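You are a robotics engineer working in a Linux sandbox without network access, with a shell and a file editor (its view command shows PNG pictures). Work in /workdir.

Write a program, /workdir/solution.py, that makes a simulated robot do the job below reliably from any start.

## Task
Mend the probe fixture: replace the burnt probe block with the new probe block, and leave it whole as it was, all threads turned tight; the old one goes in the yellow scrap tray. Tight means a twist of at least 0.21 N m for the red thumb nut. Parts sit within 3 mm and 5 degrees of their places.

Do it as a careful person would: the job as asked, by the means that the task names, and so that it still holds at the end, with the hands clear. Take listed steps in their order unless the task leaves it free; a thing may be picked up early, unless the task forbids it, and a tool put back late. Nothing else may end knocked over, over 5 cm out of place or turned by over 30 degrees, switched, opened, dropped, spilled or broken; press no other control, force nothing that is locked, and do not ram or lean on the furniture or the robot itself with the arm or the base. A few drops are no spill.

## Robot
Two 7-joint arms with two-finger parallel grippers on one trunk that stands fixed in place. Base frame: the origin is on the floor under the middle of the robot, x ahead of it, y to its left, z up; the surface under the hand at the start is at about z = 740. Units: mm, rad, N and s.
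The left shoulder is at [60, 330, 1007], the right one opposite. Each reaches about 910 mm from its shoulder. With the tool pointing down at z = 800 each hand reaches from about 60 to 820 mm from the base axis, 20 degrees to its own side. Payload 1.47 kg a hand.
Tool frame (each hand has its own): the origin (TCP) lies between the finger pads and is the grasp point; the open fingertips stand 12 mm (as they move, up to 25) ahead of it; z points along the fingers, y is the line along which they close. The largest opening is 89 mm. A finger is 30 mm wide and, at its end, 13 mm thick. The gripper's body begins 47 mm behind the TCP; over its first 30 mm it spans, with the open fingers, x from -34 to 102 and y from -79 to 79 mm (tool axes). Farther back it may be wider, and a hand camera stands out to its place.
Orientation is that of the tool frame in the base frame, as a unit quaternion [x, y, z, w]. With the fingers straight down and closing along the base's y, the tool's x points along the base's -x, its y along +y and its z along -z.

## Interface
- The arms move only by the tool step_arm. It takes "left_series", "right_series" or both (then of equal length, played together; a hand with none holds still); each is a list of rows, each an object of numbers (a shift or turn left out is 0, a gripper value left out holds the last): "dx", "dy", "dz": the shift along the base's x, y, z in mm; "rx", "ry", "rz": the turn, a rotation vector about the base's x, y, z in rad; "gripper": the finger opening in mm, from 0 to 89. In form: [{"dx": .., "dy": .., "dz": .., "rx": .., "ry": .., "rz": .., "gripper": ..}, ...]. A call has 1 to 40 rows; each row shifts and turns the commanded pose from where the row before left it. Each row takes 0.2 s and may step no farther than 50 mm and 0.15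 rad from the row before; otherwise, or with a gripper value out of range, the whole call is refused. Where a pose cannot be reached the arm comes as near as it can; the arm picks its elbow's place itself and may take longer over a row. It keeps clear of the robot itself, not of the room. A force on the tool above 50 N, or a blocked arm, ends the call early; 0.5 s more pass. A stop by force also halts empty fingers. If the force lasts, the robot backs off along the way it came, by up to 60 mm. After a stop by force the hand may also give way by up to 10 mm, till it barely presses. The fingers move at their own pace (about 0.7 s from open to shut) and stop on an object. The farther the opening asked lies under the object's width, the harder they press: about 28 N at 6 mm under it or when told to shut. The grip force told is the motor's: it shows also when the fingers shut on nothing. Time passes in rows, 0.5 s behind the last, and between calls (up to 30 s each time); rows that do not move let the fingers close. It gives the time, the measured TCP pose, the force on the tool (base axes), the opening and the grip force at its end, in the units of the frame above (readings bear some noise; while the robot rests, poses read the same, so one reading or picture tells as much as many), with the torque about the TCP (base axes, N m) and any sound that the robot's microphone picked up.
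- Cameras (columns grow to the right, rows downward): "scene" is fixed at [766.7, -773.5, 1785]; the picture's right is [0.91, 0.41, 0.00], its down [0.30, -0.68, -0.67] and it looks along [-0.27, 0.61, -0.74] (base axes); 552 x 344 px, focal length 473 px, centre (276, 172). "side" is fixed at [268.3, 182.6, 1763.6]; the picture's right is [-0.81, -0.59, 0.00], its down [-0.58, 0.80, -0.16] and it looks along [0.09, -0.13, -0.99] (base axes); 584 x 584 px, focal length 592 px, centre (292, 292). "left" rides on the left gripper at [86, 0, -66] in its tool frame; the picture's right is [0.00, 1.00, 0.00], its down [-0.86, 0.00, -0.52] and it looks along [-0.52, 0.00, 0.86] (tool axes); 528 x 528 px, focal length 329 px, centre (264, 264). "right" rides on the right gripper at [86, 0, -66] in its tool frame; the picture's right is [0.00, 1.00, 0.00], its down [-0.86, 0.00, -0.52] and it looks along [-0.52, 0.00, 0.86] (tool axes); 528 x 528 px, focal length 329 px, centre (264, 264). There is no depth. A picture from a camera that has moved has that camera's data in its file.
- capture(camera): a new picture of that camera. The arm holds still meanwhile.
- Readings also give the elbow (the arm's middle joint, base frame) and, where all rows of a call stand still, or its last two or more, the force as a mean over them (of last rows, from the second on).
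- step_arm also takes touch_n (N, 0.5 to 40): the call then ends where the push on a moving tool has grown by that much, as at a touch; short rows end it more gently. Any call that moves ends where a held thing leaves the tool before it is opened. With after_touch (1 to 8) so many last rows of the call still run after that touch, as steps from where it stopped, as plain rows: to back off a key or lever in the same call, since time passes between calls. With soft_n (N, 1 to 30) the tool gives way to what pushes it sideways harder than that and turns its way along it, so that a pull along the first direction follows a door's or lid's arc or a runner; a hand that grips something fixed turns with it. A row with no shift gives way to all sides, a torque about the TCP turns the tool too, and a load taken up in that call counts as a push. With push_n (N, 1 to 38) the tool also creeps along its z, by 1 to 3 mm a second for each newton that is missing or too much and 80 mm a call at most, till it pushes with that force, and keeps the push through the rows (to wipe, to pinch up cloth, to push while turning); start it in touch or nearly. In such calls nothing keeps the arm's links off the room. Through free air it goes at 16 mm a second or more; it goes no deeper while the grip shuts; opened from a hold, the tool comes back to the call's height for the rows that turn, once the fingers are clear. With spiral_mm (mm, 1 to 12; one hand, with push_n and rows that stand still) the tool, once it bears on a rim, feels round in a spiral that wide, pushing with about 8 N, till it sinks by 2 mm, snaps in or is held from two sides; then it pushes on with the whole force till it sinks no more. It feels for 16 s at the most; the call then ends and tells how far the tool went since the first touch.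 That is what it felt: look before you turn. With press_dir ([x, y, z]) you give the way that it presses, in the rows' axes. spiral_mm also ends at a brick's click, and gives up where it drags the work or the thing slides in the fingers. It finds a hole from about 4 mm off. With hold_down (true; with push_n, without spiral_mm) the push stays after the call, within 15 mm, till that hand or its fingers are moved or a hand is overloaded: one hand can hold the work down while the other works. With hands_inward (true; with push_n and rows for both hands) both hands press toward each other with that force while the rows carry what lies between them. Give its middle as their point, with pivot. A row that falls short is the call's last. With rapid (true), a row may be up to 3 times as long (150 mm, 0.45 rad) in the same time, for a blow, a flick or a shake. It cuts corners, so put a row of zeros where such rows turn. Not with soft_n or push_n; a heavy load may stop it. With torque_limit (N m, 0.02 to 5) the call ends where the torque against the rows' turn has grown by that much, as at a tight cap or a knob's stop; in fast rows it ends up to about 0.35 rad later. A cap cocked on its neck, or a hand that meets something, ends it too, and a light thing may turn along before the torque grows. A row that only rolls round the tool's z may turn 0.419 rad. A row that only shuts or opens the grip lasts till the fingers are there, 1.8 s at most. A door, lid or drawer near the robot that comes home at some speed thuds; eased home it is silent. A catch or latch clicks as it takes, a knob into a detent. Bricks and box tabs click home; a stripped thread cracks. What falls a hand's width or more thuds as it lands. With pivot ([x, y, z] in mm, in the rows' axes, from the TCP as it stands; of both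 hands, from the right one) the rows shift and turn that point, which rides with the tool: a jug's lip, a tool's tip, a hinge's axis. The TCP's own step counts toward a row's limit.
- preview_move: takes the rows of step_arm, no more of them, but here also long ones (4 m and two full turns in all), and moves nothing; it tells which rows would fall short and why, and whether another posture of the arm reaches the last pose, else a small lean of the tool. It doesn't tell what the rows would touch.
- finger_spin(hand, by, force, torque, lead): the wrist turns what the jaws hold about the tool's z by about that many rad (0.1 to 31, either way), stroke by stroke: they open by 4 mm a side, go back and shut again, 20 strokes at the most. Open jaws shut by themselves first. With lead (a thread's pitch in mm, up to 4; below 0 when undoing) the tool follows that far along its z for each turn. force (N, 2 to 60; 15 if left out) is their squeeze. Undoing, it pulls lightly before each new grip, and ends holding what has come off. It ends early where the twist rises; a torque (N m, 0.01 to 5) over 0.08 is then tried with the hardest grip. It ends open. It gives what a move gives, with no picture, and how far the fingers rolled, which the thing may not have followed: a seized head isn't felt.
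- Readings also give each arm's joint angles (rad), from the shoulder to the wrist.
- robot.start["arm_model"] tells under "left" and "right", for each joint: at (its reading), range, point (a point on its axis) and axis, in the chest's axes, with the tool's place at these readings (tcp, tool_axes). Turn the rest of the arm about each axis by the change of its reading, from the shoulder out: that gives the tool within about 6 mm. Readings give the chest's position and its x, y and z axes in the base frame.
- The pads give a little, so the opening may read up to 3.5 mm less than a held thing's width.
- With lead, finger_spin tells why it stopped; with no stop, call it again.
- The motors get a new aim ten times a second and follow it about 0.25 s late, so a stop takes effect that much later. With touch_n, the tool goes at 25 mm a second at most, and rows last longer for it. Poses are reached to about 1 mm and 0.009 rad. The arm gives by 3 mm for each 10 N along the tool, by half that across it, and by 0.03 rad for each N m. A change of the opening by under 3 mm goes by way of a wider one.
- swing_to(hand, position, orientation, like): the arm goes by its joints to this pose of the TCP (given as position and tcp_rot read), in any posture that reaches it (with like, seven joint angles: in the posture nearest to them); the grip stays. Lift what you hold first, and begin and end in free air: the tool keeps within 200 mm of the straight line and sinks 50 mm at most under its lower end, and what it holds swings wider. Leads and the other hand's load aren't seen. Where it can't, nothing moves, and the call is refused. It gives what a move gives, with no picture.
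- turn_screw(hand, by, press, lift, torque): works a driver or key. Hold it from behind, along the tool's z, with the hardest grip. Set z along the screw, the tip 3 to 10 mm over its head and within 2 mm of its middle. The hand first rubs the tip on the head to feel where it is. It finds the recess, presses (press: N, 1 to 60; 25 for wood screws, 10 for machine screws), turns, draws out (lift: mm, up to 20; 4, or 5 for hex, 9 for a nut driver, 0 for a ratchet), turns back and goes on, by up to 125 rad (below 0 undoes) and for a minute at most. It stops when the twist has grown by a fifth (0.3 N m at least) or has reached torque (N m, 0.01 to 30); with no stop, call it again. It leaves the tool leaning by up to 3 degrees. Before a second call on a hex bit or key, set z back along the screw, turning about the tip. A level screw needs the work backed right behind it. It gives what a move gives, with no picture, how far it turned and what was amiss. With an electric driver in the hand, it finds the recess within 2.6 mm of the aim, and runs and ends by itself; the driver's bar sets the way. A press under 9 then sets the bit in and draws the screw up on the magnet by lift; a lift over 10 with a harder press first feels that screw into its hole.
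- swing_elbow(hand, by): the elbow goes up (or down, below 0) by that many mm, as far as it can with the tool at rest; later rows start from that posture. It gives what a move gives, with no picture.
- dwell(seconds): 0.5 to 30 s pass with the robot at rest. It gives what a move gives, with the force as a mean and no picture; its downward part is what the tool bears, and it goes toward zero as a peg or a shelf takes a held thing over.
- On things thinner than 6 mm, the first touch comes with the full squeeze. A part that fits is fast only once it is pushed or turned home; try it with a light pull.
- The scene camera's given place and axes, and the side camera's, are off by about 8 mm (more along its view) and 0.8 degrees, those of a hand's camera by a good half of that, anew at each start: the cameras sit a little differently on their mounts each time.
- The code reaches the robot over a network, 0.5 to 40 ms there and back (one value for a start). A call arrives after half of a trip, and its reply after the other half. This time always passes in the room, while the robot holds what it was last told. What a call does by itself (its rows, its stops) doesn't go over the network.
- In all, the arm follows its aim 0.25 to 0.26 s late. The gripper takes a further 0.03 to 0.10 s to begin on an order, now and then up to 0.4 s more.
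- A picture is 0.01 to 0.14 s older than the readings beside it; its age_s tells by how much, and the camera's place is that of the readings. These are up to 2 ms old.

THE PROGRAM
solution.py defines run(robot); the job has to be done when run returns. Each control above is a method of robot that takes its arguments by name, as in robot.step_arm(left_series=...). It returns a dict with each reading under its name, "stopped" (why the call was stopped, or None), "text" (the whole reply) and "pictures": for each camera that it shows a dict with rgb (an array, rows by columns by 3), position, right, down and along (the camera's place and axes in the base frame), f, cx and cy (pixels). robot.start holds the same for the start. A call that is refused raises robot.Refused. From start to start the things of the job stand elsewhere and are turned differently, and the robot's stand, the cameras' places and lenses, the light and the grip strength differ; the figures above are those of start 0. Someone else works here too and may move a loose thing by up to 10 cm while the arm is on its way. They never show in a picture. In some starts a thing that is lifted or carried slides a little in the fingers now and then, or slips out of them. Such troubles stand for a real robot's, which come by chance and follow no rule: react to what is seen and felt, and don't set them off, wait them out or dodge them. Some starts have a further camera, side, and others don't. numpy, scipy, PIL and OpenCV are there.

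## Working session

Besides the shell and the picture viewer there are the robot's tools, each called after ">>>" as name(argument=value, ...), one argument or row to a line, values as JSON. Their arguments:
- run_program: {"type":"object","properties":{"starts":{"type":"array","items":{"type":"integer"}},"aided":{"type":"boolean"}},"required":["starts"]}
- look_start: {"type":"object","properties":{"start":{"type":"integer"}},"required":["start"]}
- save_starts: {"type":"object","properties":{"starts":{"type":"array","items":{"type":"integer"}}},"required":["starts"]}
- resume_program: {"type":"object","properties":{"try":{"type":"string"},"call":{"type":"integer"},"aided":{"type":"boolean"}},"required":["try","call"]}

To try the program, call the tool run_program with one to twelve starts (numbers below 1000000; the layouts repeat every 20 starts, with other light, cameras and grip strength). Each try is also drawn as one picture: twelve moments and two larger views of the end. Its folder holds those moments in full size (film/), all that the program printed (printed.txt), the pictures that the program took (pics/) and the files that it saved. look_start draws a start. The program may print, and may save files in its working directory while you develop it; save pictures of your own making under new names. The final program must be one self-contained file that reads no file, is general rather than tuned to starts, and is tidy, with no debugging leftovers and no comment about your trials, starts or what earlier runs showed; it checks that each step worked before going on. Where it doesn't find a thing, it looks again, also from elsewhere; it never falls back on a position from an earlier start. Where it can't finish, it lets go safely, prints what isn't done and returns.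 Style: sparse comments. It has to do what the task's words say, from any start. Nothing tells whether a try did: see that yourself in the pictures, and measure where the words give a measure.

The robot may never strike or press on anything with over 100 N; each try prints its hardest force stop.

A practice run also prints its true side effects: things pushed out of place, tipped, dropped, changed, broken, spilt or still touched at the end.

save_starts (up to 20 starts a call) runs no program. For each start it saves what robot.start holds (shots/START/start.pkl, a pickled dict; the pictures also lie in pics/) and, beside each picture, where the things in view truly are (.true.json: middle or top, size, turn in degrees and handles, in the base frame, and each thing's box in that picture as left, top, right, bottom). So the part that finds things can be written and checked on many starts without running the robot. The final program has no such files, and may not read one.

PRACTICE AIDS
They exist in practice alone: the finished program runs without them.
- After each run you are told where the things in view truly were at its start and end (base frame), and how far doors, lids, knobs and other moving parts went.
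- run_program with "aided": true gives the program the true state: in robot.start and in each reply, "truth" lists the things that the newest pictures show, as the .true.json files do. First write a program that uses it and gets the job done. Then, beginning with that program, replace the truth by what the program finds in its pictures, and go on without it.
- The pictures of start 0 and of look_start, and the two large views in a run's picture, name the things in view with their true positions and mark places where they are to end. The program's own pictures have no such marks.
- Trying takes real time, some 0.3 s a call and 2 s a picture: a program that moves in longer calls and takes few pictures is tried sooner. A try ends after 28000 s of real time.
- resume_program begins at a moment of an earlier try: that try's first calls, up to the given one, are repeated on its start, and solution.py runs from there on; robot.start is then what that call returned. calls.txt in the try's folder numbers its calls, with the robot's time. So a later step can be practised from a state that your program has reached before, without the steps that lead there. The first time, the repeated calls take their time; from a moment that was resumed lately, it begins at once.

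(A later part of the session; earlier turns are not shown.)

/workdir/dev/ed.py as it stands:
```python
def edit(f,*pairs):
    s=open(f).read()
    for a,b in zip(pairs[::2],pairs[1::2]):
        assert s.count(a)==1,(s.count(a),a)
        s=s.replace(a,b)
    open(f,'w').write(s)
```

```bash
cd /workdir && cat dev/task.py
```

```text
# Moving

class Trouble(Exception):
    """A step did not work."""


class Arm:
    def __init__(self, robot, name, readings):
        self.robot, self.name, self.readings = robot, name, readings
        self.side = 1 if name == "right" else -1
        self.shoulder = np.add(robot.start["arm_model"][name]["point"][0], readings["chest position"])[:2]
        self.camera = Camera(robot.start["pictures"][name])
        self.first_view = View(robot.start["pictures"][name], self.camera)
        self.load = None
        self.sync()

    def read(self, what):
        return self.readings[f"{self.name}_{what}"]

    def call(self, control, **arguments):
        reply = getattr(self.robot, control)(**arguments)
        self.readings.update(reply)
        return reply

    def look(self):
        self.call("dwell", seconds=0.5)
        return View(self.call("capture", camera=self.name)["pictures"][self.name], self.camera)

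    @property
    def pose(self):
        pose = frame(self.read("position"))
        pose[:3, :3] = Rotation.from_quat(self.read("tcp_rot")).as_matrix() @ FLIP
        return pose

    def yaw_for(self, position, wrist):
        x, y = np.array(position[:2]) - self.shoulder
        return np.arctan2(y, x) - self.side * (wrist + PI)

    def wrist_for(self, pose):
        position, yaw, _ = split(pose)
        return wrap(self.side * (self.yaw_for(position, 0) - yaw))

    def upright(self, position, wrist):
        return frame(position, self.yaw_for(position, wrist))

    def unwound(self, pose, wrist=0.0):
        """Position, lean and the yaw that keeps the wrist within half a turn of this angle."""
        position, _, lean = split(pose)
        return np.r_[position, self.yaw_for(position, wrist + wrap(self.wrist_for(pose) - wrist)), lean]

    @staticmethod
    def wound(state):
        return frame(state[:3], state[3], state[4:])

    @property
    def aim(self):
        return self.wound(self.state)

    def sync(self):
        self.state = self.unwound(self.pose, self.read("joint angles")[6])

    def move(self, *targets, step=40.0, rest=0, **options):
        """Go through poses and finger openings. True if a touch or torque limit ended it."""
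        rows, state = [], self.state
        for target in targets:
            if np.isscalar(target):
                rows.append({"gripper": float(target)})
                continue
            change = self.unwound(target) - state
            rolls = norm(change[:3]) + 1000 * (norm(change[4:]) + norm(state[4:])) < 1e-3
            turns = (abs(change[3]) + norm(change[4:])) / (0.4 if rolls else 0.14)
            count = int(np.ceil(max(norm(change[:3]) / step, turns) - 1e-6))
            for _ in range(count):
                before, state = self.wound(state), state + change / count
                after = self.wound(state)
                turn = Rotation.from_matrix(after[:3, :3] @ before[:3, :3].T).as_rotvec()
                values = np.round(np.r_[change[:3] / count, turn], 6).tolist()
                rows.append(dict(zip(("dx", "dy", "dz", "rx", "ry", "rz"), values)))
        rows += [{"dx": 0.0}] * rest
        for first in range(0, len(rows), 40):
            stopped = self.call("step_arm", **{self.name + "_series": rows[first:first + 40]}, **options)["stopped"]
            if stopped:
                self.sync()
                if "asked" in stopped or "spiral_mm" in options:
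                    return True
                raise Trouble(stopped)
        self.state = state
        if "push_n" in options:
            self.sync()
        elif norm(self.pose[:3, 3] - state[:3]) > 10:
            self.sync()
            raise Trouble(f"the {self.name} hand fell short of its place")
        return False

    def settle(self, pose, **options):
        self.move(pose, **options)
        for _ in range(3):
            error = inv(pose) @ self.pose
            if np.abs(error[:3, 3]).max() < 0.4 and abs(error[1, 0]) < 0.005 and tilt(error) < 0.008:
                break
            self.state += 0.7 * (self.unwound(self.pose) - self.state)
            self.move(pose)


# The job

class Part:
    def __init__(self, name, shape, grasp_height=0.0, pose=None):
        self.name, self.shape, self.grasp_height, self.pose = name, shape, grasp_height, pose
        self.model = [(shape, frame())]
        self.solid = PINNED_BLOCK if shape is BLOCK else shape
        self.width = 2 * shape.half[1]
        self.open, self.shut = self.width + (11 if shape.round else 16), self.width - 8
        self.held = None

    def off(self, goal):
        """Distance and angle from a pose; the turn of a round part does not count."""
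        error = inv(goal) @ self.pose
        return norm(error[:3, 3]), max(tilt(error), 0 if self.shape.round else abs(split(error)[1]))


LEVEL = [6, 6, 0.4, 0.004, 0.004, 0.15]
ANYHOW = [8, 8, 8, 0.3, 0.3, 0.3]
UNMOVED = [0.3, 0.3, 0.3, 0.004, 0.004, 0.004]
SLID = [4, 0.3, 3, 0.004, 0.15, 0.004]
MOUNT = [4, 4, 4, 0.012, 0.012, 0.012]
STROKE = 2.2
PITCH = 1.0
THREAD = 6.4
TIGHT = (0.34, 0.34, 0.29, 0.25)


def fingertips(opening):
    return np.interp(opening, (0, 20, 44, 56, 70, 89), (24.4, 25.2, 23.8, 22.0, 18.6, 12.2))


def hand_points(opening):
    tip, side = -fingertips(opening), opening / 2
    finger = [(x, y, z) for x in (-15, 0, 15) for y, z in ((side + 1, tip), (side + 13, tip), (side + 22, tip + 25))]
    body = [(x, y, 47) for x, y in ((34, 0), (34, 45), (20, 79), (-20, 79), (-34, 45), (-70, 20), (-104, 20))]
    return np.vstack([np.array(finger + body), np.array(finger + body) * [1, -1, 1]])


class Job:
    def __init__(self, robot):
        readings = dict(robot.start)
        self.left, self.right = Arm(robot, "left", readings), Arm(robot, "right", readings)
        self.table, self.fixture = 740.0, None
        self.nuts = [Part("thumb nut", NUT, 30.0) for _ in NUT_SEATS]
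        self.plate = Part("guard plate", PLATE, 24.0)
        self.old, self.new = Part("burnt block", BLOCK, 35.5), Part("new block", BLOCK, 35.5)
        self.tray = Part("scrap tray", TRAY)
        self.parts = self.nuts + [self.plate, self.old, self.new]
        self.overviews = [self.left.first_view]

    def log(self, *words):  # DBG
        show = lambda w: ("[%.1f %.1f %.1f y%.1f t%.1f]" % (*w[:3, 3], np.degrees(split(w)[1]), np.degrees(tilt(w))) if np.shape(w) == (4, 4) else "%.2f" % w if isinstance(w, float) else w)  # DBG
        print("%.0f" % self.left.readings["time_s"], *map(show, words))  # DBG

    def steps(self):
        return [("find the fixture", self.find_fixture),
                ("find the new block", lambda: self.find(self.left, self.new, apply(self.fixture, (190, -30, 0)))),
                ("take off the first nut", lambda: self.take_nut_off(0)),
                ("take off the second nut", lambda: self.take_nut_off(1)),
                ("take off the guard plate", lambda: self.bring(self.left, self.plate, self.table_spot)),
                ("put the burnt block in the scrap tray", self.scrap_old_block),
                ("fit the new block", lambda: self.bring(self.left, self.new, lambda _: self.fixture, 8)),
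                ("refit the guard plate", lambda: self.bring(self.left, self.plate, lambda _: self.fixture @ PLATE_SEAT, 22)),
                ("screw the first nut tight", lambda: self.put_nut_on(0)),
                ("screw the second nut tight", lambda: self.put_nut_on(1))]

    # What is known of the bench

    def ground(self, points, skip=None, margin=0.0):
        """The height of the highest known thing under each point."""
        solids = [(shape, self.fixture @ seat) for shape, seat in FIXED]
        solids += [(part.solid, part.pose) for part in self.parts if part is not skip and part.pose is not None]
        if self.tray.pose is not None:
            solids += [(shape, self.tray.pose @ seat) for shape, seat in TRAY_WALLS]
        height = np.full(points.shape[:-1], self.table)
        for shape, pose in solids:
            top = apply(pose, shape.vertices)[:, 2].max()
            height = np.where(shape.covers(pose, points, margin), np.maximum(height, top), height)
        return height

    def seen_free(self, points):
        """Points in front of bare table in one of the overviews."""
        free = np.zeros(points.shape[:-1], bool)
        for view in self.overviews:
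            pixels = view.project(points)
            free |= view.shows(pixels) & (pick(view.bare_table(), pixels) > 0)
        return free

    def hand_cost(self, arm, hand, part):
        points = apply(hand, hand_points(part.open))
        ground = self.ground(points, part, 2.0)
        high = (points[:, 2] > hand[2, 3] + 30) & (ground == self.table)
        unknown = (high & ~self.seen_free(points)).sum() if arm is self.left else 0
        wrist = abs(arm.wrist_for(hand))
        return (5 * max(0.0, (ground + 1 - points[:, 2]).max()) + 0.25 * unknown + 0.2 * wrist
                + 3 * max(0.0, wrist - 2.2) + 100 * max(0.0, wrist - 2.65))

    # Finding things

    def travel(self, arm, pose, opening=None):
        """Move the empty hand over everything on the bench."""
        up, over = (raised(end, max(0.0, self.table + 145 - end[2, 3])) for end in (arm.aim, pose))
        if norm(pose[:2, 3] - arm.aim[:2, 3]) < 1 and pose[2, 3] > self.table + 128:
            up, over = raised(arm.aim, max(0.0, pose[2, 3] - arm.aim[2, 3])), pose
        arm.move(up, *([] if opening is None else [opening]), over, pose)

    def park(self, arm):
        middle = -100 if self.fixture is None else self.fixture[1, 3]
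        y = min(middle - 400, -460) if arm is self.right else max(middle + 360, 330)
        self.travel(arm, arm.upright((330, y, self.table + 320), -1.8))

    def look_around(self, arm, place):
        other = (self.left if arm is self.right else self.right).pose[1, 3]
        y = min(place[1], other - 310) if arm is self.right else np.clip(place[1], other + 310, other + 780)
        offset = np.array([place[0], y]) - arm.shoulder
        position = np.r_[arm.shoulder + offset * np.clip(norm(offset), 280, 590) / norm(offset), self.table + 305]
        wrists = np.array([-2.1, 0.0, 2.1]) * (1 if arm.wrist_for(arm.aim) < 0 else -1)
        views = []
        for wrist in wrists:
            self.travel(arm, arm.upright(position, wrist), None if arm.load or views else 89)
            views.append(arm.look())
            if arm.load:
                views[-1].hide(arm.load.solid, arm.pose @ arm.load.held)
        if arm is self.left and not arm.load:
            self.overviews = self.overviews[:4] + views
        return views

    def find_fixture(self):
        arm = self.left
        self.park(self.right)
        views = [arm.first_view, self.right.first_view]
        for place in ((450, 0), (520, 200), (420, -150), None):
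            guesses = search(ASSEMBLY, views, grid((500, 0, self.table + FIXTURE_HEIGHT), 400, 8), 2)
            fits = [fit(ASSEMBLY, guess, views, [10, 10, 15, 0.001, 0.001, 0.1], 15) for guess in guesses]
            pose, support = max(fits, key=lambda result: result[1], default=(None, 0))
            self.log("coarse", pose, support)  # DBG
            if support > 0.33 and self.calibrate(pose):
                return
            if place:
                views = self.look_around(arm, place)
        raise Trouble("the fixture was not seen")

    def calibrate(self, pose):
        """Measure the fixture and the left camera's mount together, from all sides and by a touch."""
        arm, views = self.left, []
        self.table = pose[2, 3] - FIXTURE_HEIGHT
        for wrist, offset in ((-2.2, (0, 55)), (-0.9, (-40, -50)), (0.6, (10, -55)), (2.1, (-40, 50))):
            self.travel(arm, arm.upright(pose[:3, 3] + [0, 0, 150], wrist) @ frame((*offset, 0)))
            views.append(arm.look())
        arm.camera.mount = np.zeros(6)
        for reach in (15, 6):
            pose, support = fit(ASSEMBLY, pose, views, [10, 10, 10, 1e-4, 1e-4, 0.1], reach, MOUNT)
        pose = toward_red(pose, RED_MARK, views)
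        self.log("calibrated", pose, support, np.round(arm.camera.mount * [1, 1, 1, 100, 100, 100], 1))  # DBG
        if pose is None or support < 0.6:
            return False
        head = apply(pose @ NUT_SEATS[0], (0, 0, NUT.height + fingertips(0)))
        above = arm.upright(head + [0, 0, 14], STROKE)
        self.travel(arm, above, 0)
        if not arm.move(raised(above, -26), step=1.5, touch_n=3):
            return False
        shift = arm.pose[2, 3] - head[2]
        arm.move(raised(arm.aim, 15), 89)
        pose = raised(pose, shift)
        self.table = pose[2, 3] - FIXTURE_HEIGHT
        for turn in (PI, 0):
            arm.move(pose @ frame((0, 0, 90), turn))
            views.append(arm.look())
        for reach in (8, 3):
            pose, support = fit(ASSEMBLY, pose, views + [arm.first_view], [5, 5, 0.01, 1e-4, 1e-4, 0.05], reach, MOUNT)
        self.log("touched", shift, pose, support, np.round(arm.camera.mount * [1, 1, 1, 100, 100, 100], 1))  # DBG
        self.fixture = self.old.pose = pose
        self.plate.pose = pose @ PLATE_SEAT
        for nut, seat in zip(self.nuts, NUT_SEATS):
            nut.pose = pose @ seat
        return support > 0.6

    def oriented(self, part, pose, views):
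        """Of the two poses with the same outline, the one that agrees with the red end or the last known turn."""
        if part.shape is BLOCK:
            red = toward_red(pose, RED_STRIPE, views)
            return pose if red is None and part is self.old else red
        if part.pose is not None and pose[:2, 0] @ part.pose[:2, 0] < 0:
            return pose @ frame(yaw=PI)
        return pose

    def find(self, arm, part, place=None):
        place = part.pose[:3, 3] if place is None else place
        for shift in ((0, 0), (-90, 110), (90, 110), (-90, -110), (90, -110), (0, 260)):
            centre = np.r_[place[:2] + shift, 0]
            if self.recognise(part, self.look_around(arm, centre), centre, 300):
                return
        raise Trouble(f"the {part.name} was not found")

    def recognise(self, part, views, centre, radius):
        spots = grid(centre, radius, 5 if part.shape.round else 7)
        spots[:, 2] = self.table if part is self.tray else self.ground(spots, part)
        others = [other.pose[:3, 3] for other in self.parts
                  if other is not part and other.shape is part.shape and other.pose is not None]
        results = []
        for guess in search(part.model, views, spots, 5) + [self.fixture] * (part.shape is BLOCK):
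            if guess is self.fixture:
                pose, support = fit(BLOCK_IN_POCKET, guess, views, UNMOVED, 1.5)
            else:
                pose, support = fit(part.model, guess, views, np.add(LEVEL, [4, 4, 2, 0, 0, 0.1]), 12)
            if support < 0.8 and part is not self.tray:
                pose, support = max((pose, support), fit(part.model, guess, views, ANYHOW, 14), key=lambda r: r[1])
            lowest = apply(pose, part.shape.vertices)[:, 2].min()
< truncated lines 316-350 >
...      if goal is not None and not part.shape.round:
                        cost += self.hand_cost(arm, goal @ grasp, part)
                    options.append((cost, grasp))
        cost, grasp = min(options, key=lambda option: option[0])
        self.log("  grasp", part.name, grasp, float(cost), float(arm.wrist_for(part.pose @ grasp)))  # DBG
        if cost > 40 or tilt(part.pose) > 0.7:
            raise Trouble(f"the {part.name} lies where it cannot be gripped")
        return grasp

    def take(self, arm, part, goal):
        grasp = self.best_grasp(arm, part, goal)
        hand = part.pose @ grasp
        self.travel(arm, hand @ frame((0, 0, 55)), part.open)
        if not self.track(part, arm.look()) or norm((part.pose @ grasp - hand)[:3, 3]) > 15:
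            self.find(arm, part)
            raise Trouble(f"the {part.name} was not where it had been")
        hand = part.pose @ grasp
        arm.settle(hand @ frame((0, 0, part.solid.height + 30 - part.grasp_height)))
        blocked = arm.move(hand, step=4, touch_n=6)
        if blocked or not self.track(part, arm.look()) or norm((part.pose @ grasp - hand)[:3, 3]) > 3:
            arm.move(arm.aim @ frame((0, 0, 40)), step=15)
            raise Trouble(f"the fingers did not get round the {part.name}")
        arm.move(part.shut, rest=1)
        self.note_hold(arm, part)

    def note_hold(self, arm, part):
        if abs(arm.read("opening") - part.width + 1) > 3.5:
            raise Trouble(f"the fingers did not close on the {part.name}")
        (x, _, z), yaw, lean = split(inv(arm.pose) @ part.pose)
        yaw = 0 if part.shape.round else PI * np.round(yaw / PI)
        part.held, arm.load = frame((x, 0, z), yaw, lean * [0, 1, 0]), part
        part.pose = arm.pose @ part.held
        self.log("  holds", part.name, part.held, arm.read("opening"), arm.read("gripper_force"))  # DBG

    def still_holds(self, arm):
        """Keep the load's pose up to date; a load that is gone is dropped from the books."""
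        part = arm.load
        if part:
            part.pose = arm.pose @ part.held
            if arm.read("opening") < part.width - 5.5:
                arm.load = None
        return arm.load is not None

    def measure_hold(self, arm, part):
        view = arm.look()
        pose, support = fit(part.model, arm.pose @ part.held, [view], UNMOVED, 1.5)
        self.log("  in hand", inv(arm.pose) @ pose, support)  # DBG
        for change in ([0, 0, 0, 0, 0, 0], [0, 0, -4, 0, 0.2, 0], [0, 0, -4, 0, -0.2, 0]):
            if support < 0.75:
                slid, better = fit(part.model, nudged(arm.pose @ part.held, change), [view], SLID, 8)
                self.log("  slid?", inv(arm.pose) @ slid, better)  # DBG
                if better > support + 0.1:
                    pose, support = slid, better
        if support > 0.4:
            part.held = inv(arm.pose) @ pose
        view.hide(part.solid, arm.pose @ part.held)
        return view

    def carry(self, arm, part, hand):
        """Lift the load and take it to this pose of the hand, just clear of what lies between."""
        start, end = arm.state, arm.unwound(hand)
        count = int(max(norm(end[:2] - start[:2]) / 11, abs(end[3] - start[3]) / 0.12, norm(end[4:] - start[4:]) / 0.1)) + 1
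        path = np.array([start + (end - start) * i / count for i in range(count + 1)])
        for state in path:
            points = apply(arm.wound(state), np.vstack([apply(part.held, part.shape.base), hand_points(part.width)]))
            state[2] += (np.maximum(self.ground(points, part, 8), self.table + 30) + 9 - points[:, 2]).max()
        path[-1, 2] = max(path[-1, 2], end[2])
        path[0, 2] = max(path[0, 2], start[2])
        index = np.arange(count + 1)
        path[:, 2] = (path[:, 2] - 10 * np.abs(index - index[:, None])).max(1)
        if arm.move(arm.wound(path[0]), step=5, touch_n=15):
            raise Trouble(f"the {part.name} is stuck")
        if self.still_holds(arm):
            arm.move(*map(arm.wound, path[1:]), step=15.5)
        if not self.still_holds(arm):
            raise Trouble(f"the {part.name} slipped")

    def hand_for(self, arm, part, goal):
        if not part.shape.round:
            return goal @ inv(part.held)
        hands = [goal @ frame(yaw=turn) @ inv(part.held) for turn in np.arange(12) * PI / 6]
        return min(hands, key=lambda hand: self.hand_cost(arm, hand, part)
                   + 0.5 * abs(arm.wrist_for(hand) - arm.wrist_for(arm.aim)))

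    def put(self, arm, part, goal, entry):
        """Lower the load to its goal and let go. entry: how far it must slide into or onto something."""
        self.carry(arm, part, raised(self.hand_for(arm, part, goal), entry + 9))
        view = self.measure_hold(arm, part)
        if part is self.old:
            self.check_tray(arm, view)
        hand = self.hand_for(arm, part, goal)
        if arm.aim[2, 3] > hand[2, 3] + entry + 20:
            if arm.move(raised(hand, entry + 8), step=4, touch_n=6):
                self.parts.append(Part("obstacle", PINNED_BLOCK, pose=goal if goal[2, 3] < self.table + 2 else None))
                raise Trouble(f"something is in the way of the {part.name}")
        if entry:
            arm.settle(raised(hand, entry + 4), step=8)
        else:
            arm.move(raised(hand, 4), step=8)
        arm.move(raised(arm.aim, -entry - 9), step=1.5, touch_n=4)

        def gap():
            if not self.still_holds(arm):
                raise Trouble(f"the {part.name} slipped")
            self.log("  gap", float(part.pose[2, 3] - goal[2, 3]), np.round(arm.pose[:2, 3] - hand[:2, 3], 1), arm.read("ft_force"))  # DBG
            return part.pose[2, 3] - goal[2, 3]

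        if gap() > 3 and entry:
            arm.move(rest=2, push_n=8, spiral_mm=3.5)
            self.log("  spiral", self.left.readings["text"].split("\n")[-2:])  # DBG
        if gap() > 3 + 2 * (not entry):
            raise Trouble(f"the {part.name} did not go down into its place")
        self.let_go(arm)
        part.pose = goal

    def let_go(self, arm):
        part, arm.load = arm.load, None
        arm.move(part.open)
        arm.move(raised(arm.aim, 22), step=8)
        arm.move(raised(arm.aim, 30))

    def bring(self, arm, part, place, entry=0):
        """Get the part to the pose that place gives for it, looking for it anew whenever it gets away."""
        for attempt in range(8):
            try:
                goal = place(part)
                if not arm.load:
                    self.take(arm, part, goal)
                self.put(arm, part, goal, entry)
                seen = self.track(part, arm.look(), [3, 3, 1.5, 0.02, 0.02, 0.05])
                distance, angle = part.off(goal)
                if seen and distance < (3 if entry else 8) and angle < (0.07 if entry else 0.2):
                    part.pose = frame((*part.pose[:2, 3], goal[2, 3]), split(part.pose)[1])
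                    return
                raise Trouble(f"the {part.name} is not in its place")
            except Trouble as trouble:
                self.log("TROUBLE", trouble)  # DBG
                self.recover(arm, part, trouble)
        raise Trouble(f"the {part.name} could not be put in its place")

    def recover(self, arm, part, trouble):
        if self.still_holds(arm):
            arm.move(raised(arm.aim, 4), step=2)
        elif "was not where" not in str(trouble):
            arm.move(max(part.open, arm.read("opening")))
            arm.move(raised(arm.aim, 30), step=10)
            self.find(arm, part)

    def table_spot(self, part):
        """A bare place on the table near the fixture and well away from its edge and from other things."""
        spots = grid(apply(self.fixture, (280, 0, -FIXTURE_HEIGHT)), 140, 20)
        spots = spots[norm(spots[:, :2] - self.left.shoulder, axis=1).clip(300, 620)
                      == norm(spots[:, :2] - self.left.shoulder, axis=1)]
        options = []
        for turn in (0, PI / 2, -PI / 2):
            pose = frame(yaw=split(self.fixture)[1] + turn)
            cost = norm(spots - self.fixture[:3, 3], axis=1) + 30 * abs(turn)
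            for margin, weight in ((-10, 5000), (25, 5000), (45, 2000), (70, 500), (100, 250)):
                points = spots[:, None] + apply(pose, part.shape.ring(margin, 0, 48))
                cost += weight * (~self.seen_free(points) | (self.ground(points, part, 5) > self.table)).mean(1)
            options.append((cost.min(), frame(spots[cost.argmin()]) @ pose))
        cost, pose = min(options, key=lambda option: option[0])
        self.log("spot", pose, float(cost))  # DBG
        return pose

    # The nuts

    def nut_hand(self, seat, height, wrist):
        return self.left.upright(apply(self.fixture @ seat, (0, 0, self.nuts[0].grasp_height + height)), wrist)

    def pulls_free(self):
        arm = self.left
        height = arm.pose[2, 3]
        arm.move(raised(arm.aim, 3.5), rest=2)
        self.log("  pull", arm.read("ft_force")[2], arm.pose[2, 3] - height, arm.read("opening"))  # DBG
        return arm.read("ft_force")[2] > -3 and arm.pose[2, 3] > height + 1.5

    def take_nut_off(self, index):
        arm, nut, seat = self.left, self.nuts[index], NUT_SEATS[index]
        height = 0.0
        self.travel(arm, self.nut_hand(seat, 22, -STROKE), nut.open)
        arm.settle(self.nut_hand(seat, 19, -STROKE))
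        if arm.move(self.nut_hand(seat, 0, -STROKE), step=4, touch_n=6):
            raise Trouble("the fingers did not get round a nut")
        try:
            for _ in range(20):
                arm.move(nut.shut, self.nut_hand(seat, height, STROKE))
                if self.pulls_free():
                    break
                arm.move(nut.open, self.nut_hand(seat, height + 0.7, STROKE), self.nut_hand(seat, height + 0.7, -STROKE))
                height = min(height + PITCH * STROKE / PI, THREAD)
            else:
                raise Trouble("a nut would not come off")
            nut.pose = raised(arm.pose, -nut.grasp_height)
            self.note_hold(arm, nut)
            self.measure_hold(arm, nut)
        except Trouble as trouble:
            self.log("TROUBLE", trouble)  # DBG
            self.recover(arm, nut, trouble)
        self.bring(arm, nut, lambda _: self.fixture @ frame((seat[0, 3], -52, 0)))

    def put_nut_on(self, index):
        arm, nut, seat = self.left, self.nuts[index], NUT_SEATS[index]
        for _ in range(3):
            self.bring(arm, nut, lambda _: self.fixture @ raised(seat, THREAD), 6)
            if self.screw_down(nut, seat):
                return
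        raise Trouble("a nut would not go down tight")

    def screw_down(self, nut, seat):
        arm, height, engaged = self.left, THREAD, False
        self.travel(arm, self.nut_hand(seat, height + 22, STROKE))
        arm.settle(self.nut_hand(seat, height + 19, STROKE))
        if arm.move(self.nut_hand(seat, height, STROKE), step=4, touch_n=6):
            return False
        for stroke in range(22):
            arm.move(nut.open, self.nut_hand(seat, height, arm.wrist_for(arm.aim)),
                     self.nut_hand(seat, height, STROKE), nut.shut)
            if not engaged:
                if stroke > 4:
                    break
                arm.move(self.nut_hand(seat, height, -STROKE), push_n=5)
                engaged = not self.pulls_free()
                arm.move(raised(arm.aim, -3.5))
            elif arm.move(self.nut_hand(seat, height, -STROKE), torque_limit=0.12) or stroke > 14:
                self.log("  torque stop at stroke", stroke, height)  # DBG
                if self.tighten(nut, seat, height):
                    arm.move(raised(arm.aim, 25), step=8)
                    self.travel(arm, self.nut_hand(seat, 40, -0.8), 60)
                    nut.pose = self.fixture @ seat
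                    seen = self.track(nut, arm.look(), [0.3, 0.3, 4, 0.004, 0.004, 0.01])
                    return seen and nut.off(self.fixture @ seat)[0] < 1.6
            height = max(height - engaged * PITCH * STROKE / PI, 0.0)
        arm.move(nut.open)
        return False

    def tighten(self, nut, seat, height):
        arm, reached = self.left, 0
        for torque in TIGHT:
            arm.move(nut.open, self.nut_hand(seat, height, arm.wrist_for(arm.aim)), self.nut_hand(seat, height, 1.0))
            reply = arm.call("finger_spin", hand=arm.name, by=2.0, force=25, lead=PITCH, torque=torque)
            arm.sync()
            reached += "rose to the torque" in reply["text"]
            self.log("  spin", torque, reached, arm.read("opening"), reply["text"].split("1.0]]")[-1].replace("\n", "|")[:200])  # DBG
            if reached == 2:
                break
        arm.move(nut.open)
        return reached == 2

    # The burnt block

    def scrap_old_block(self):
        arm = self.right
        self.park(self.left)
        fit(ASSEMBLY, self.fixture, [arm.first_view], [0.01] * 3 + [1e-4] * 3, 15, MOUNT)
        views = []
        for wrist in (0.6, -0.9):
            self.travel(arm, arm.upright(self.fixture[:3, 3] + [0, 0, 170], wrist))
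            views.append(arm.look())
        _, support = fit(ASSEMBLY[:1], self.fixture, views, [0.01] * 3 + [1e-4] * 3, 8, MOUNT)
        self.log("right camera", support, np.round(arm.camera.mount * [1, 1, 1, 100, 100, 100], 1))  # DBG
        beside = apply(self.fixture, (-260, 0, 0))
        if not self.recognise(self.tray, views + [arm.first_view], beside, 200):
            self.find(arm, self.tray, beside)
        self.bring(arm, self.old, self.tray_spot)
        self.park(arm)

    def check_tray(self, arm, view):
        known = self.tray.pose
        if not self.track(self.tray, view):
            self.find(arm, self.tray)
        if self.tray.off(known)[0] > 10:
            raise Trouble("the tray has moved")

    def tray_spot(self, part):
        pose = frame((*self.tray.pose[:2, 3], self.table + 4), split(self.tray.pose)[1])
        return pose if pose[:2, 0] @ part.pose[:2, 0] > 0 else pose @ frame(yaw=PI)

    def withdraw(self):
        for arm in (self.right, self.left):
            try:
                if self.still_holds(arm):
                    part = arm.load
                    self.put(arm, part, self.table_spot(part), 0)
                self.park(arm)
            except Trouble as trouble:
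                print(f"The {arm.name} hand could not withdraw: {trouble}")


def run(robot):
    job = Job(robot)
    steps = job.steps()
    for done, (name, step) in enumerate(steps):
        try:
            job.log("==", name, "elbows", job.left.read("elbow")[2], job.right.read("elbow")[2])  # DBG
            step()
        except (Trouble, robot.Refused) as trouble:
            print(f"Could not {name}: {trouble}.")
            print("Not done: " + "; ".join(name for name, _ in steps[done:]) + ".")
            break
    else:
        print("The new block is fitted, both nuts are tight and the burnt block is in the scrap tray.")
    job.withdraw()
```

```bash
cd /workdir && sed -n 310,356p dev/task.py; cat dev/tail.py; cat dev/build.py; cat dev/ed.py; cat dev/draw.py
```

```text
                pose, support = fit(BLOCK_IN_POCKET, guess, views, UNMOVED, 1.5)
            else:
                pose, support = fit(part.model, guess, views, np.add(LEVEL, [4, 4, 2, 0, 0, 0.1]), 12)
            if support < 0.8 and part is not self.tray:
                pose, support = max((pose, support), fit(part.model, guess, views, ANYHOW, 14), key=lambda r: r[1])
            lowest = apply(pose, part.shape.vertices)[:, 2].min()
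            stands = self.table - 6 < lowest < self.ground(apply(pose, part.shape.base), part, 5).max() + 6
            pose = self.oriented(part, pose, views)
            self.log("  candidate", part.name, guess, pose, support, stands)  # DBG
            if support > 0.55 and stands and pose is not None and all(norm(pose[:3, 3] - at) > 20 for at in others):
                results.append((support, pose))
        if results:
            part.pose = max(results, key=lambda result: result[0])[1]
            self.log("found", part.name, part.pose)  # DBG
        return bool(results)

    def track(self, part, view, spread=LEVEL):
        """Update the pose of a part that lies near where it is thought to be."""
        model = BLOCK_IN_POCKET if part.shape is BLOCK and part.off(self.fixture)[0] < 4 else part.model
        pose, support = fit(model, part.pose, [view], UNMOVED, 1.5)
        if support < 0.75:
            pose, support = max((pose, support), fit(model, part.pose, [view], spread, 8), key=lambda r: r[1])
        pose, support = fit(model, pose, [view], spread, 1.5)
        self.log("  track", part.name, pose, support)  # DBG
        if support > 0.45:
            part.pose = pose
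        return support > 0.45

    # Handling things

    def best_grasp(self, arm, part, goal):
        """The hand's pose in the part's frame that leaves most room here and at the goal."""
        turns = np.arange(12) * PI / 6 + split(inv(part.pose) @ self.fixture)[1] if part.shape.round else (0, PI)
        shifts = (0,) if part.shape.round else (0, 12, -12, 24, -24)
        options = []
        for turn in turns:
            for shift in shifts:
                for lift in (0, 3):
                    grasp = frame((shift, 0, part.grasp_height + lift), turn)
                    cost = self.hand_cost(arm, part.pose @ grasp, part) + abs(shift) / 6 + lift
                    if goal is not None and not part.shape.round:
                        cost += self.hand_cost(arm, goal @ grasp, part)
                    options.append((cost, grasp))
        cost, grasp = min(options, key=lambda option: option[0])
        self.log("  grasp", part.name, grasp, float(cost), float(arm.wrist_for(part.pose @ grasp)))  # DBG
        if cost > 40 or tilt(part.pose) > 0.7:
            raise Trouble(f"the {part.name} lies where it cannot be gripped")
import pickle as _pk
_rec, _n = [], {}
_vi, _fit, _run = View.__init__, fit, run
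def _view_init(self, picture, camera):
    _vi(self, picture, camera)
    self.key = np.array(picture["position"])
View.__init__ = _view_init
def fit(model, pose, views, spread, reach=10.0, mount_spread=None):
    import sys
    mount = views[0].camera.mount.copy()
    out = _fit(model, pose, views, spread, reach, mount_spread)
    names = {id(v): k for k, v in globals().items() if isinstance(v, Shape)}
    _rec.append(dict(by=sys._getframe(1).f_code.co_name, model=[(names.get(id(s), 'POCKET'), t) for s, t in model], pose=pose, views=[v.key for v in views], spread=spread, reach=reach, ms=mount_spread, mount=mount, balance=views[0].camera.balance, out=out))
    return out
def run(robot):
    try: _run(robot)
    finally: _pk.dump(_rec, open('fits.pkl', 'wb'))
import sys,re
s=open('/workdir/dev/vision.py').read()+open('/workdir/dev/task.py').read()
if 'final' in sys.argv:
    s=''.join(l for l in s.splitlines(True) if not l.rstrip().endswith('# DBG'))
    s=re.sub(r'\n\n\n(    (def|#|@))',r'\n\n\1',s)
elif len(sys.argv)>1: s+='\n\n'+open(sys.argv[1]).read()
open('/workdir/solution.py','w').write(s); compile(s,'solution.py','exec'); print(len(s.splitlines()),'lines')
def edit(f,*pairs):
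    s=open(f).read()
    for a,b in zip(pairs[::2],pairs[1::2]):
        assert s.count(a)==1,(s.count(a),a)
        s=s.replace(a,b)
    open(f,'w').write(s)
import numpy as np, cv2
from PIL import Image
def draw(v,items,apply,scale=2,mask=None,crop=None):
    im=np.clip(v.rgb/v.level*.6,0,1)
    if mask: im[...,2]=np.clip(im[...,2]+.35*v.masks[mask],0,1)
    im=cv2.resize((im*255).astype(np.uint8),None,fx=scale,fy=scale,interpolation=cv2.INTER_CUBIC)
    S=lambda p:((p+.5)*scale-.5)
    for shape,pose in items:
        h=cv2.convexHull(v.project(apply(pose,shape.vertices)).astype(np.float32))[:,0]
        cv2.polylines(im,[np.round(S(h)*16).astype(np.int32)],True,(0,255,255),1,cv2.LINE_AA,4)
        p,f,n,w,_=v.edges(shape,pose,3)
        for q in f: cv2.circle(im,tuple(np.round(S(q)*16).astype(int)),24,(255,0,255),-1,cv2.LINE_AA,4)
    if crop: im=im[int(crop[1]*scale):int(crop[3]*scale),int(crop[0]*scale):int(crop[2]*scale)]
    return im
def sheet(ims,cols,out):
    h=max(i.shape[0] for i in ims); w=max(i.shape[1] for i in ims)
    M=np.zeros((h*((len(ims)+cols-1)//cols),w*cols,3),np.uint8)
    for k,i in enumerate(ims): M[k//cols*h:k//cols*h+i.shape[0],k%cols*w:k%cols*w+i.shape[1]]=i
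    Image.fromarray(M).save(out)
import json,glob
def picture(f):
    f=f[:-4] if f.endswith('.png') else f
    p={k:(np.array(v) if isinstance(v,list) else v) for k,v in json.load(open(f+'.json')).items()}
    p['rgb']=np.array(Image.open(f+'.png').convert('RGB')); return p
def pics(run,cam=''): return sorted(glob.glob(glob.glob('/workdir/runs/%03d_*'%run)[0]+'/pics/*%s.png'%cam))
```

```bash
cd /workdir && python3 - <<'E'
import sys; sys.path.insert(0,'dev')
from ed import edit
edit('dev/task.py','if support > 0.55 and stands','if support > 0.62 and stands')
E
python3 dev/build.py dev/tail.py; nproc; free -g
```

```text
966 lines
2
               total        used        free      shared  buff/cache   available
Mem:               3           0           3           0           0           3
Swap:              0           0           0
```

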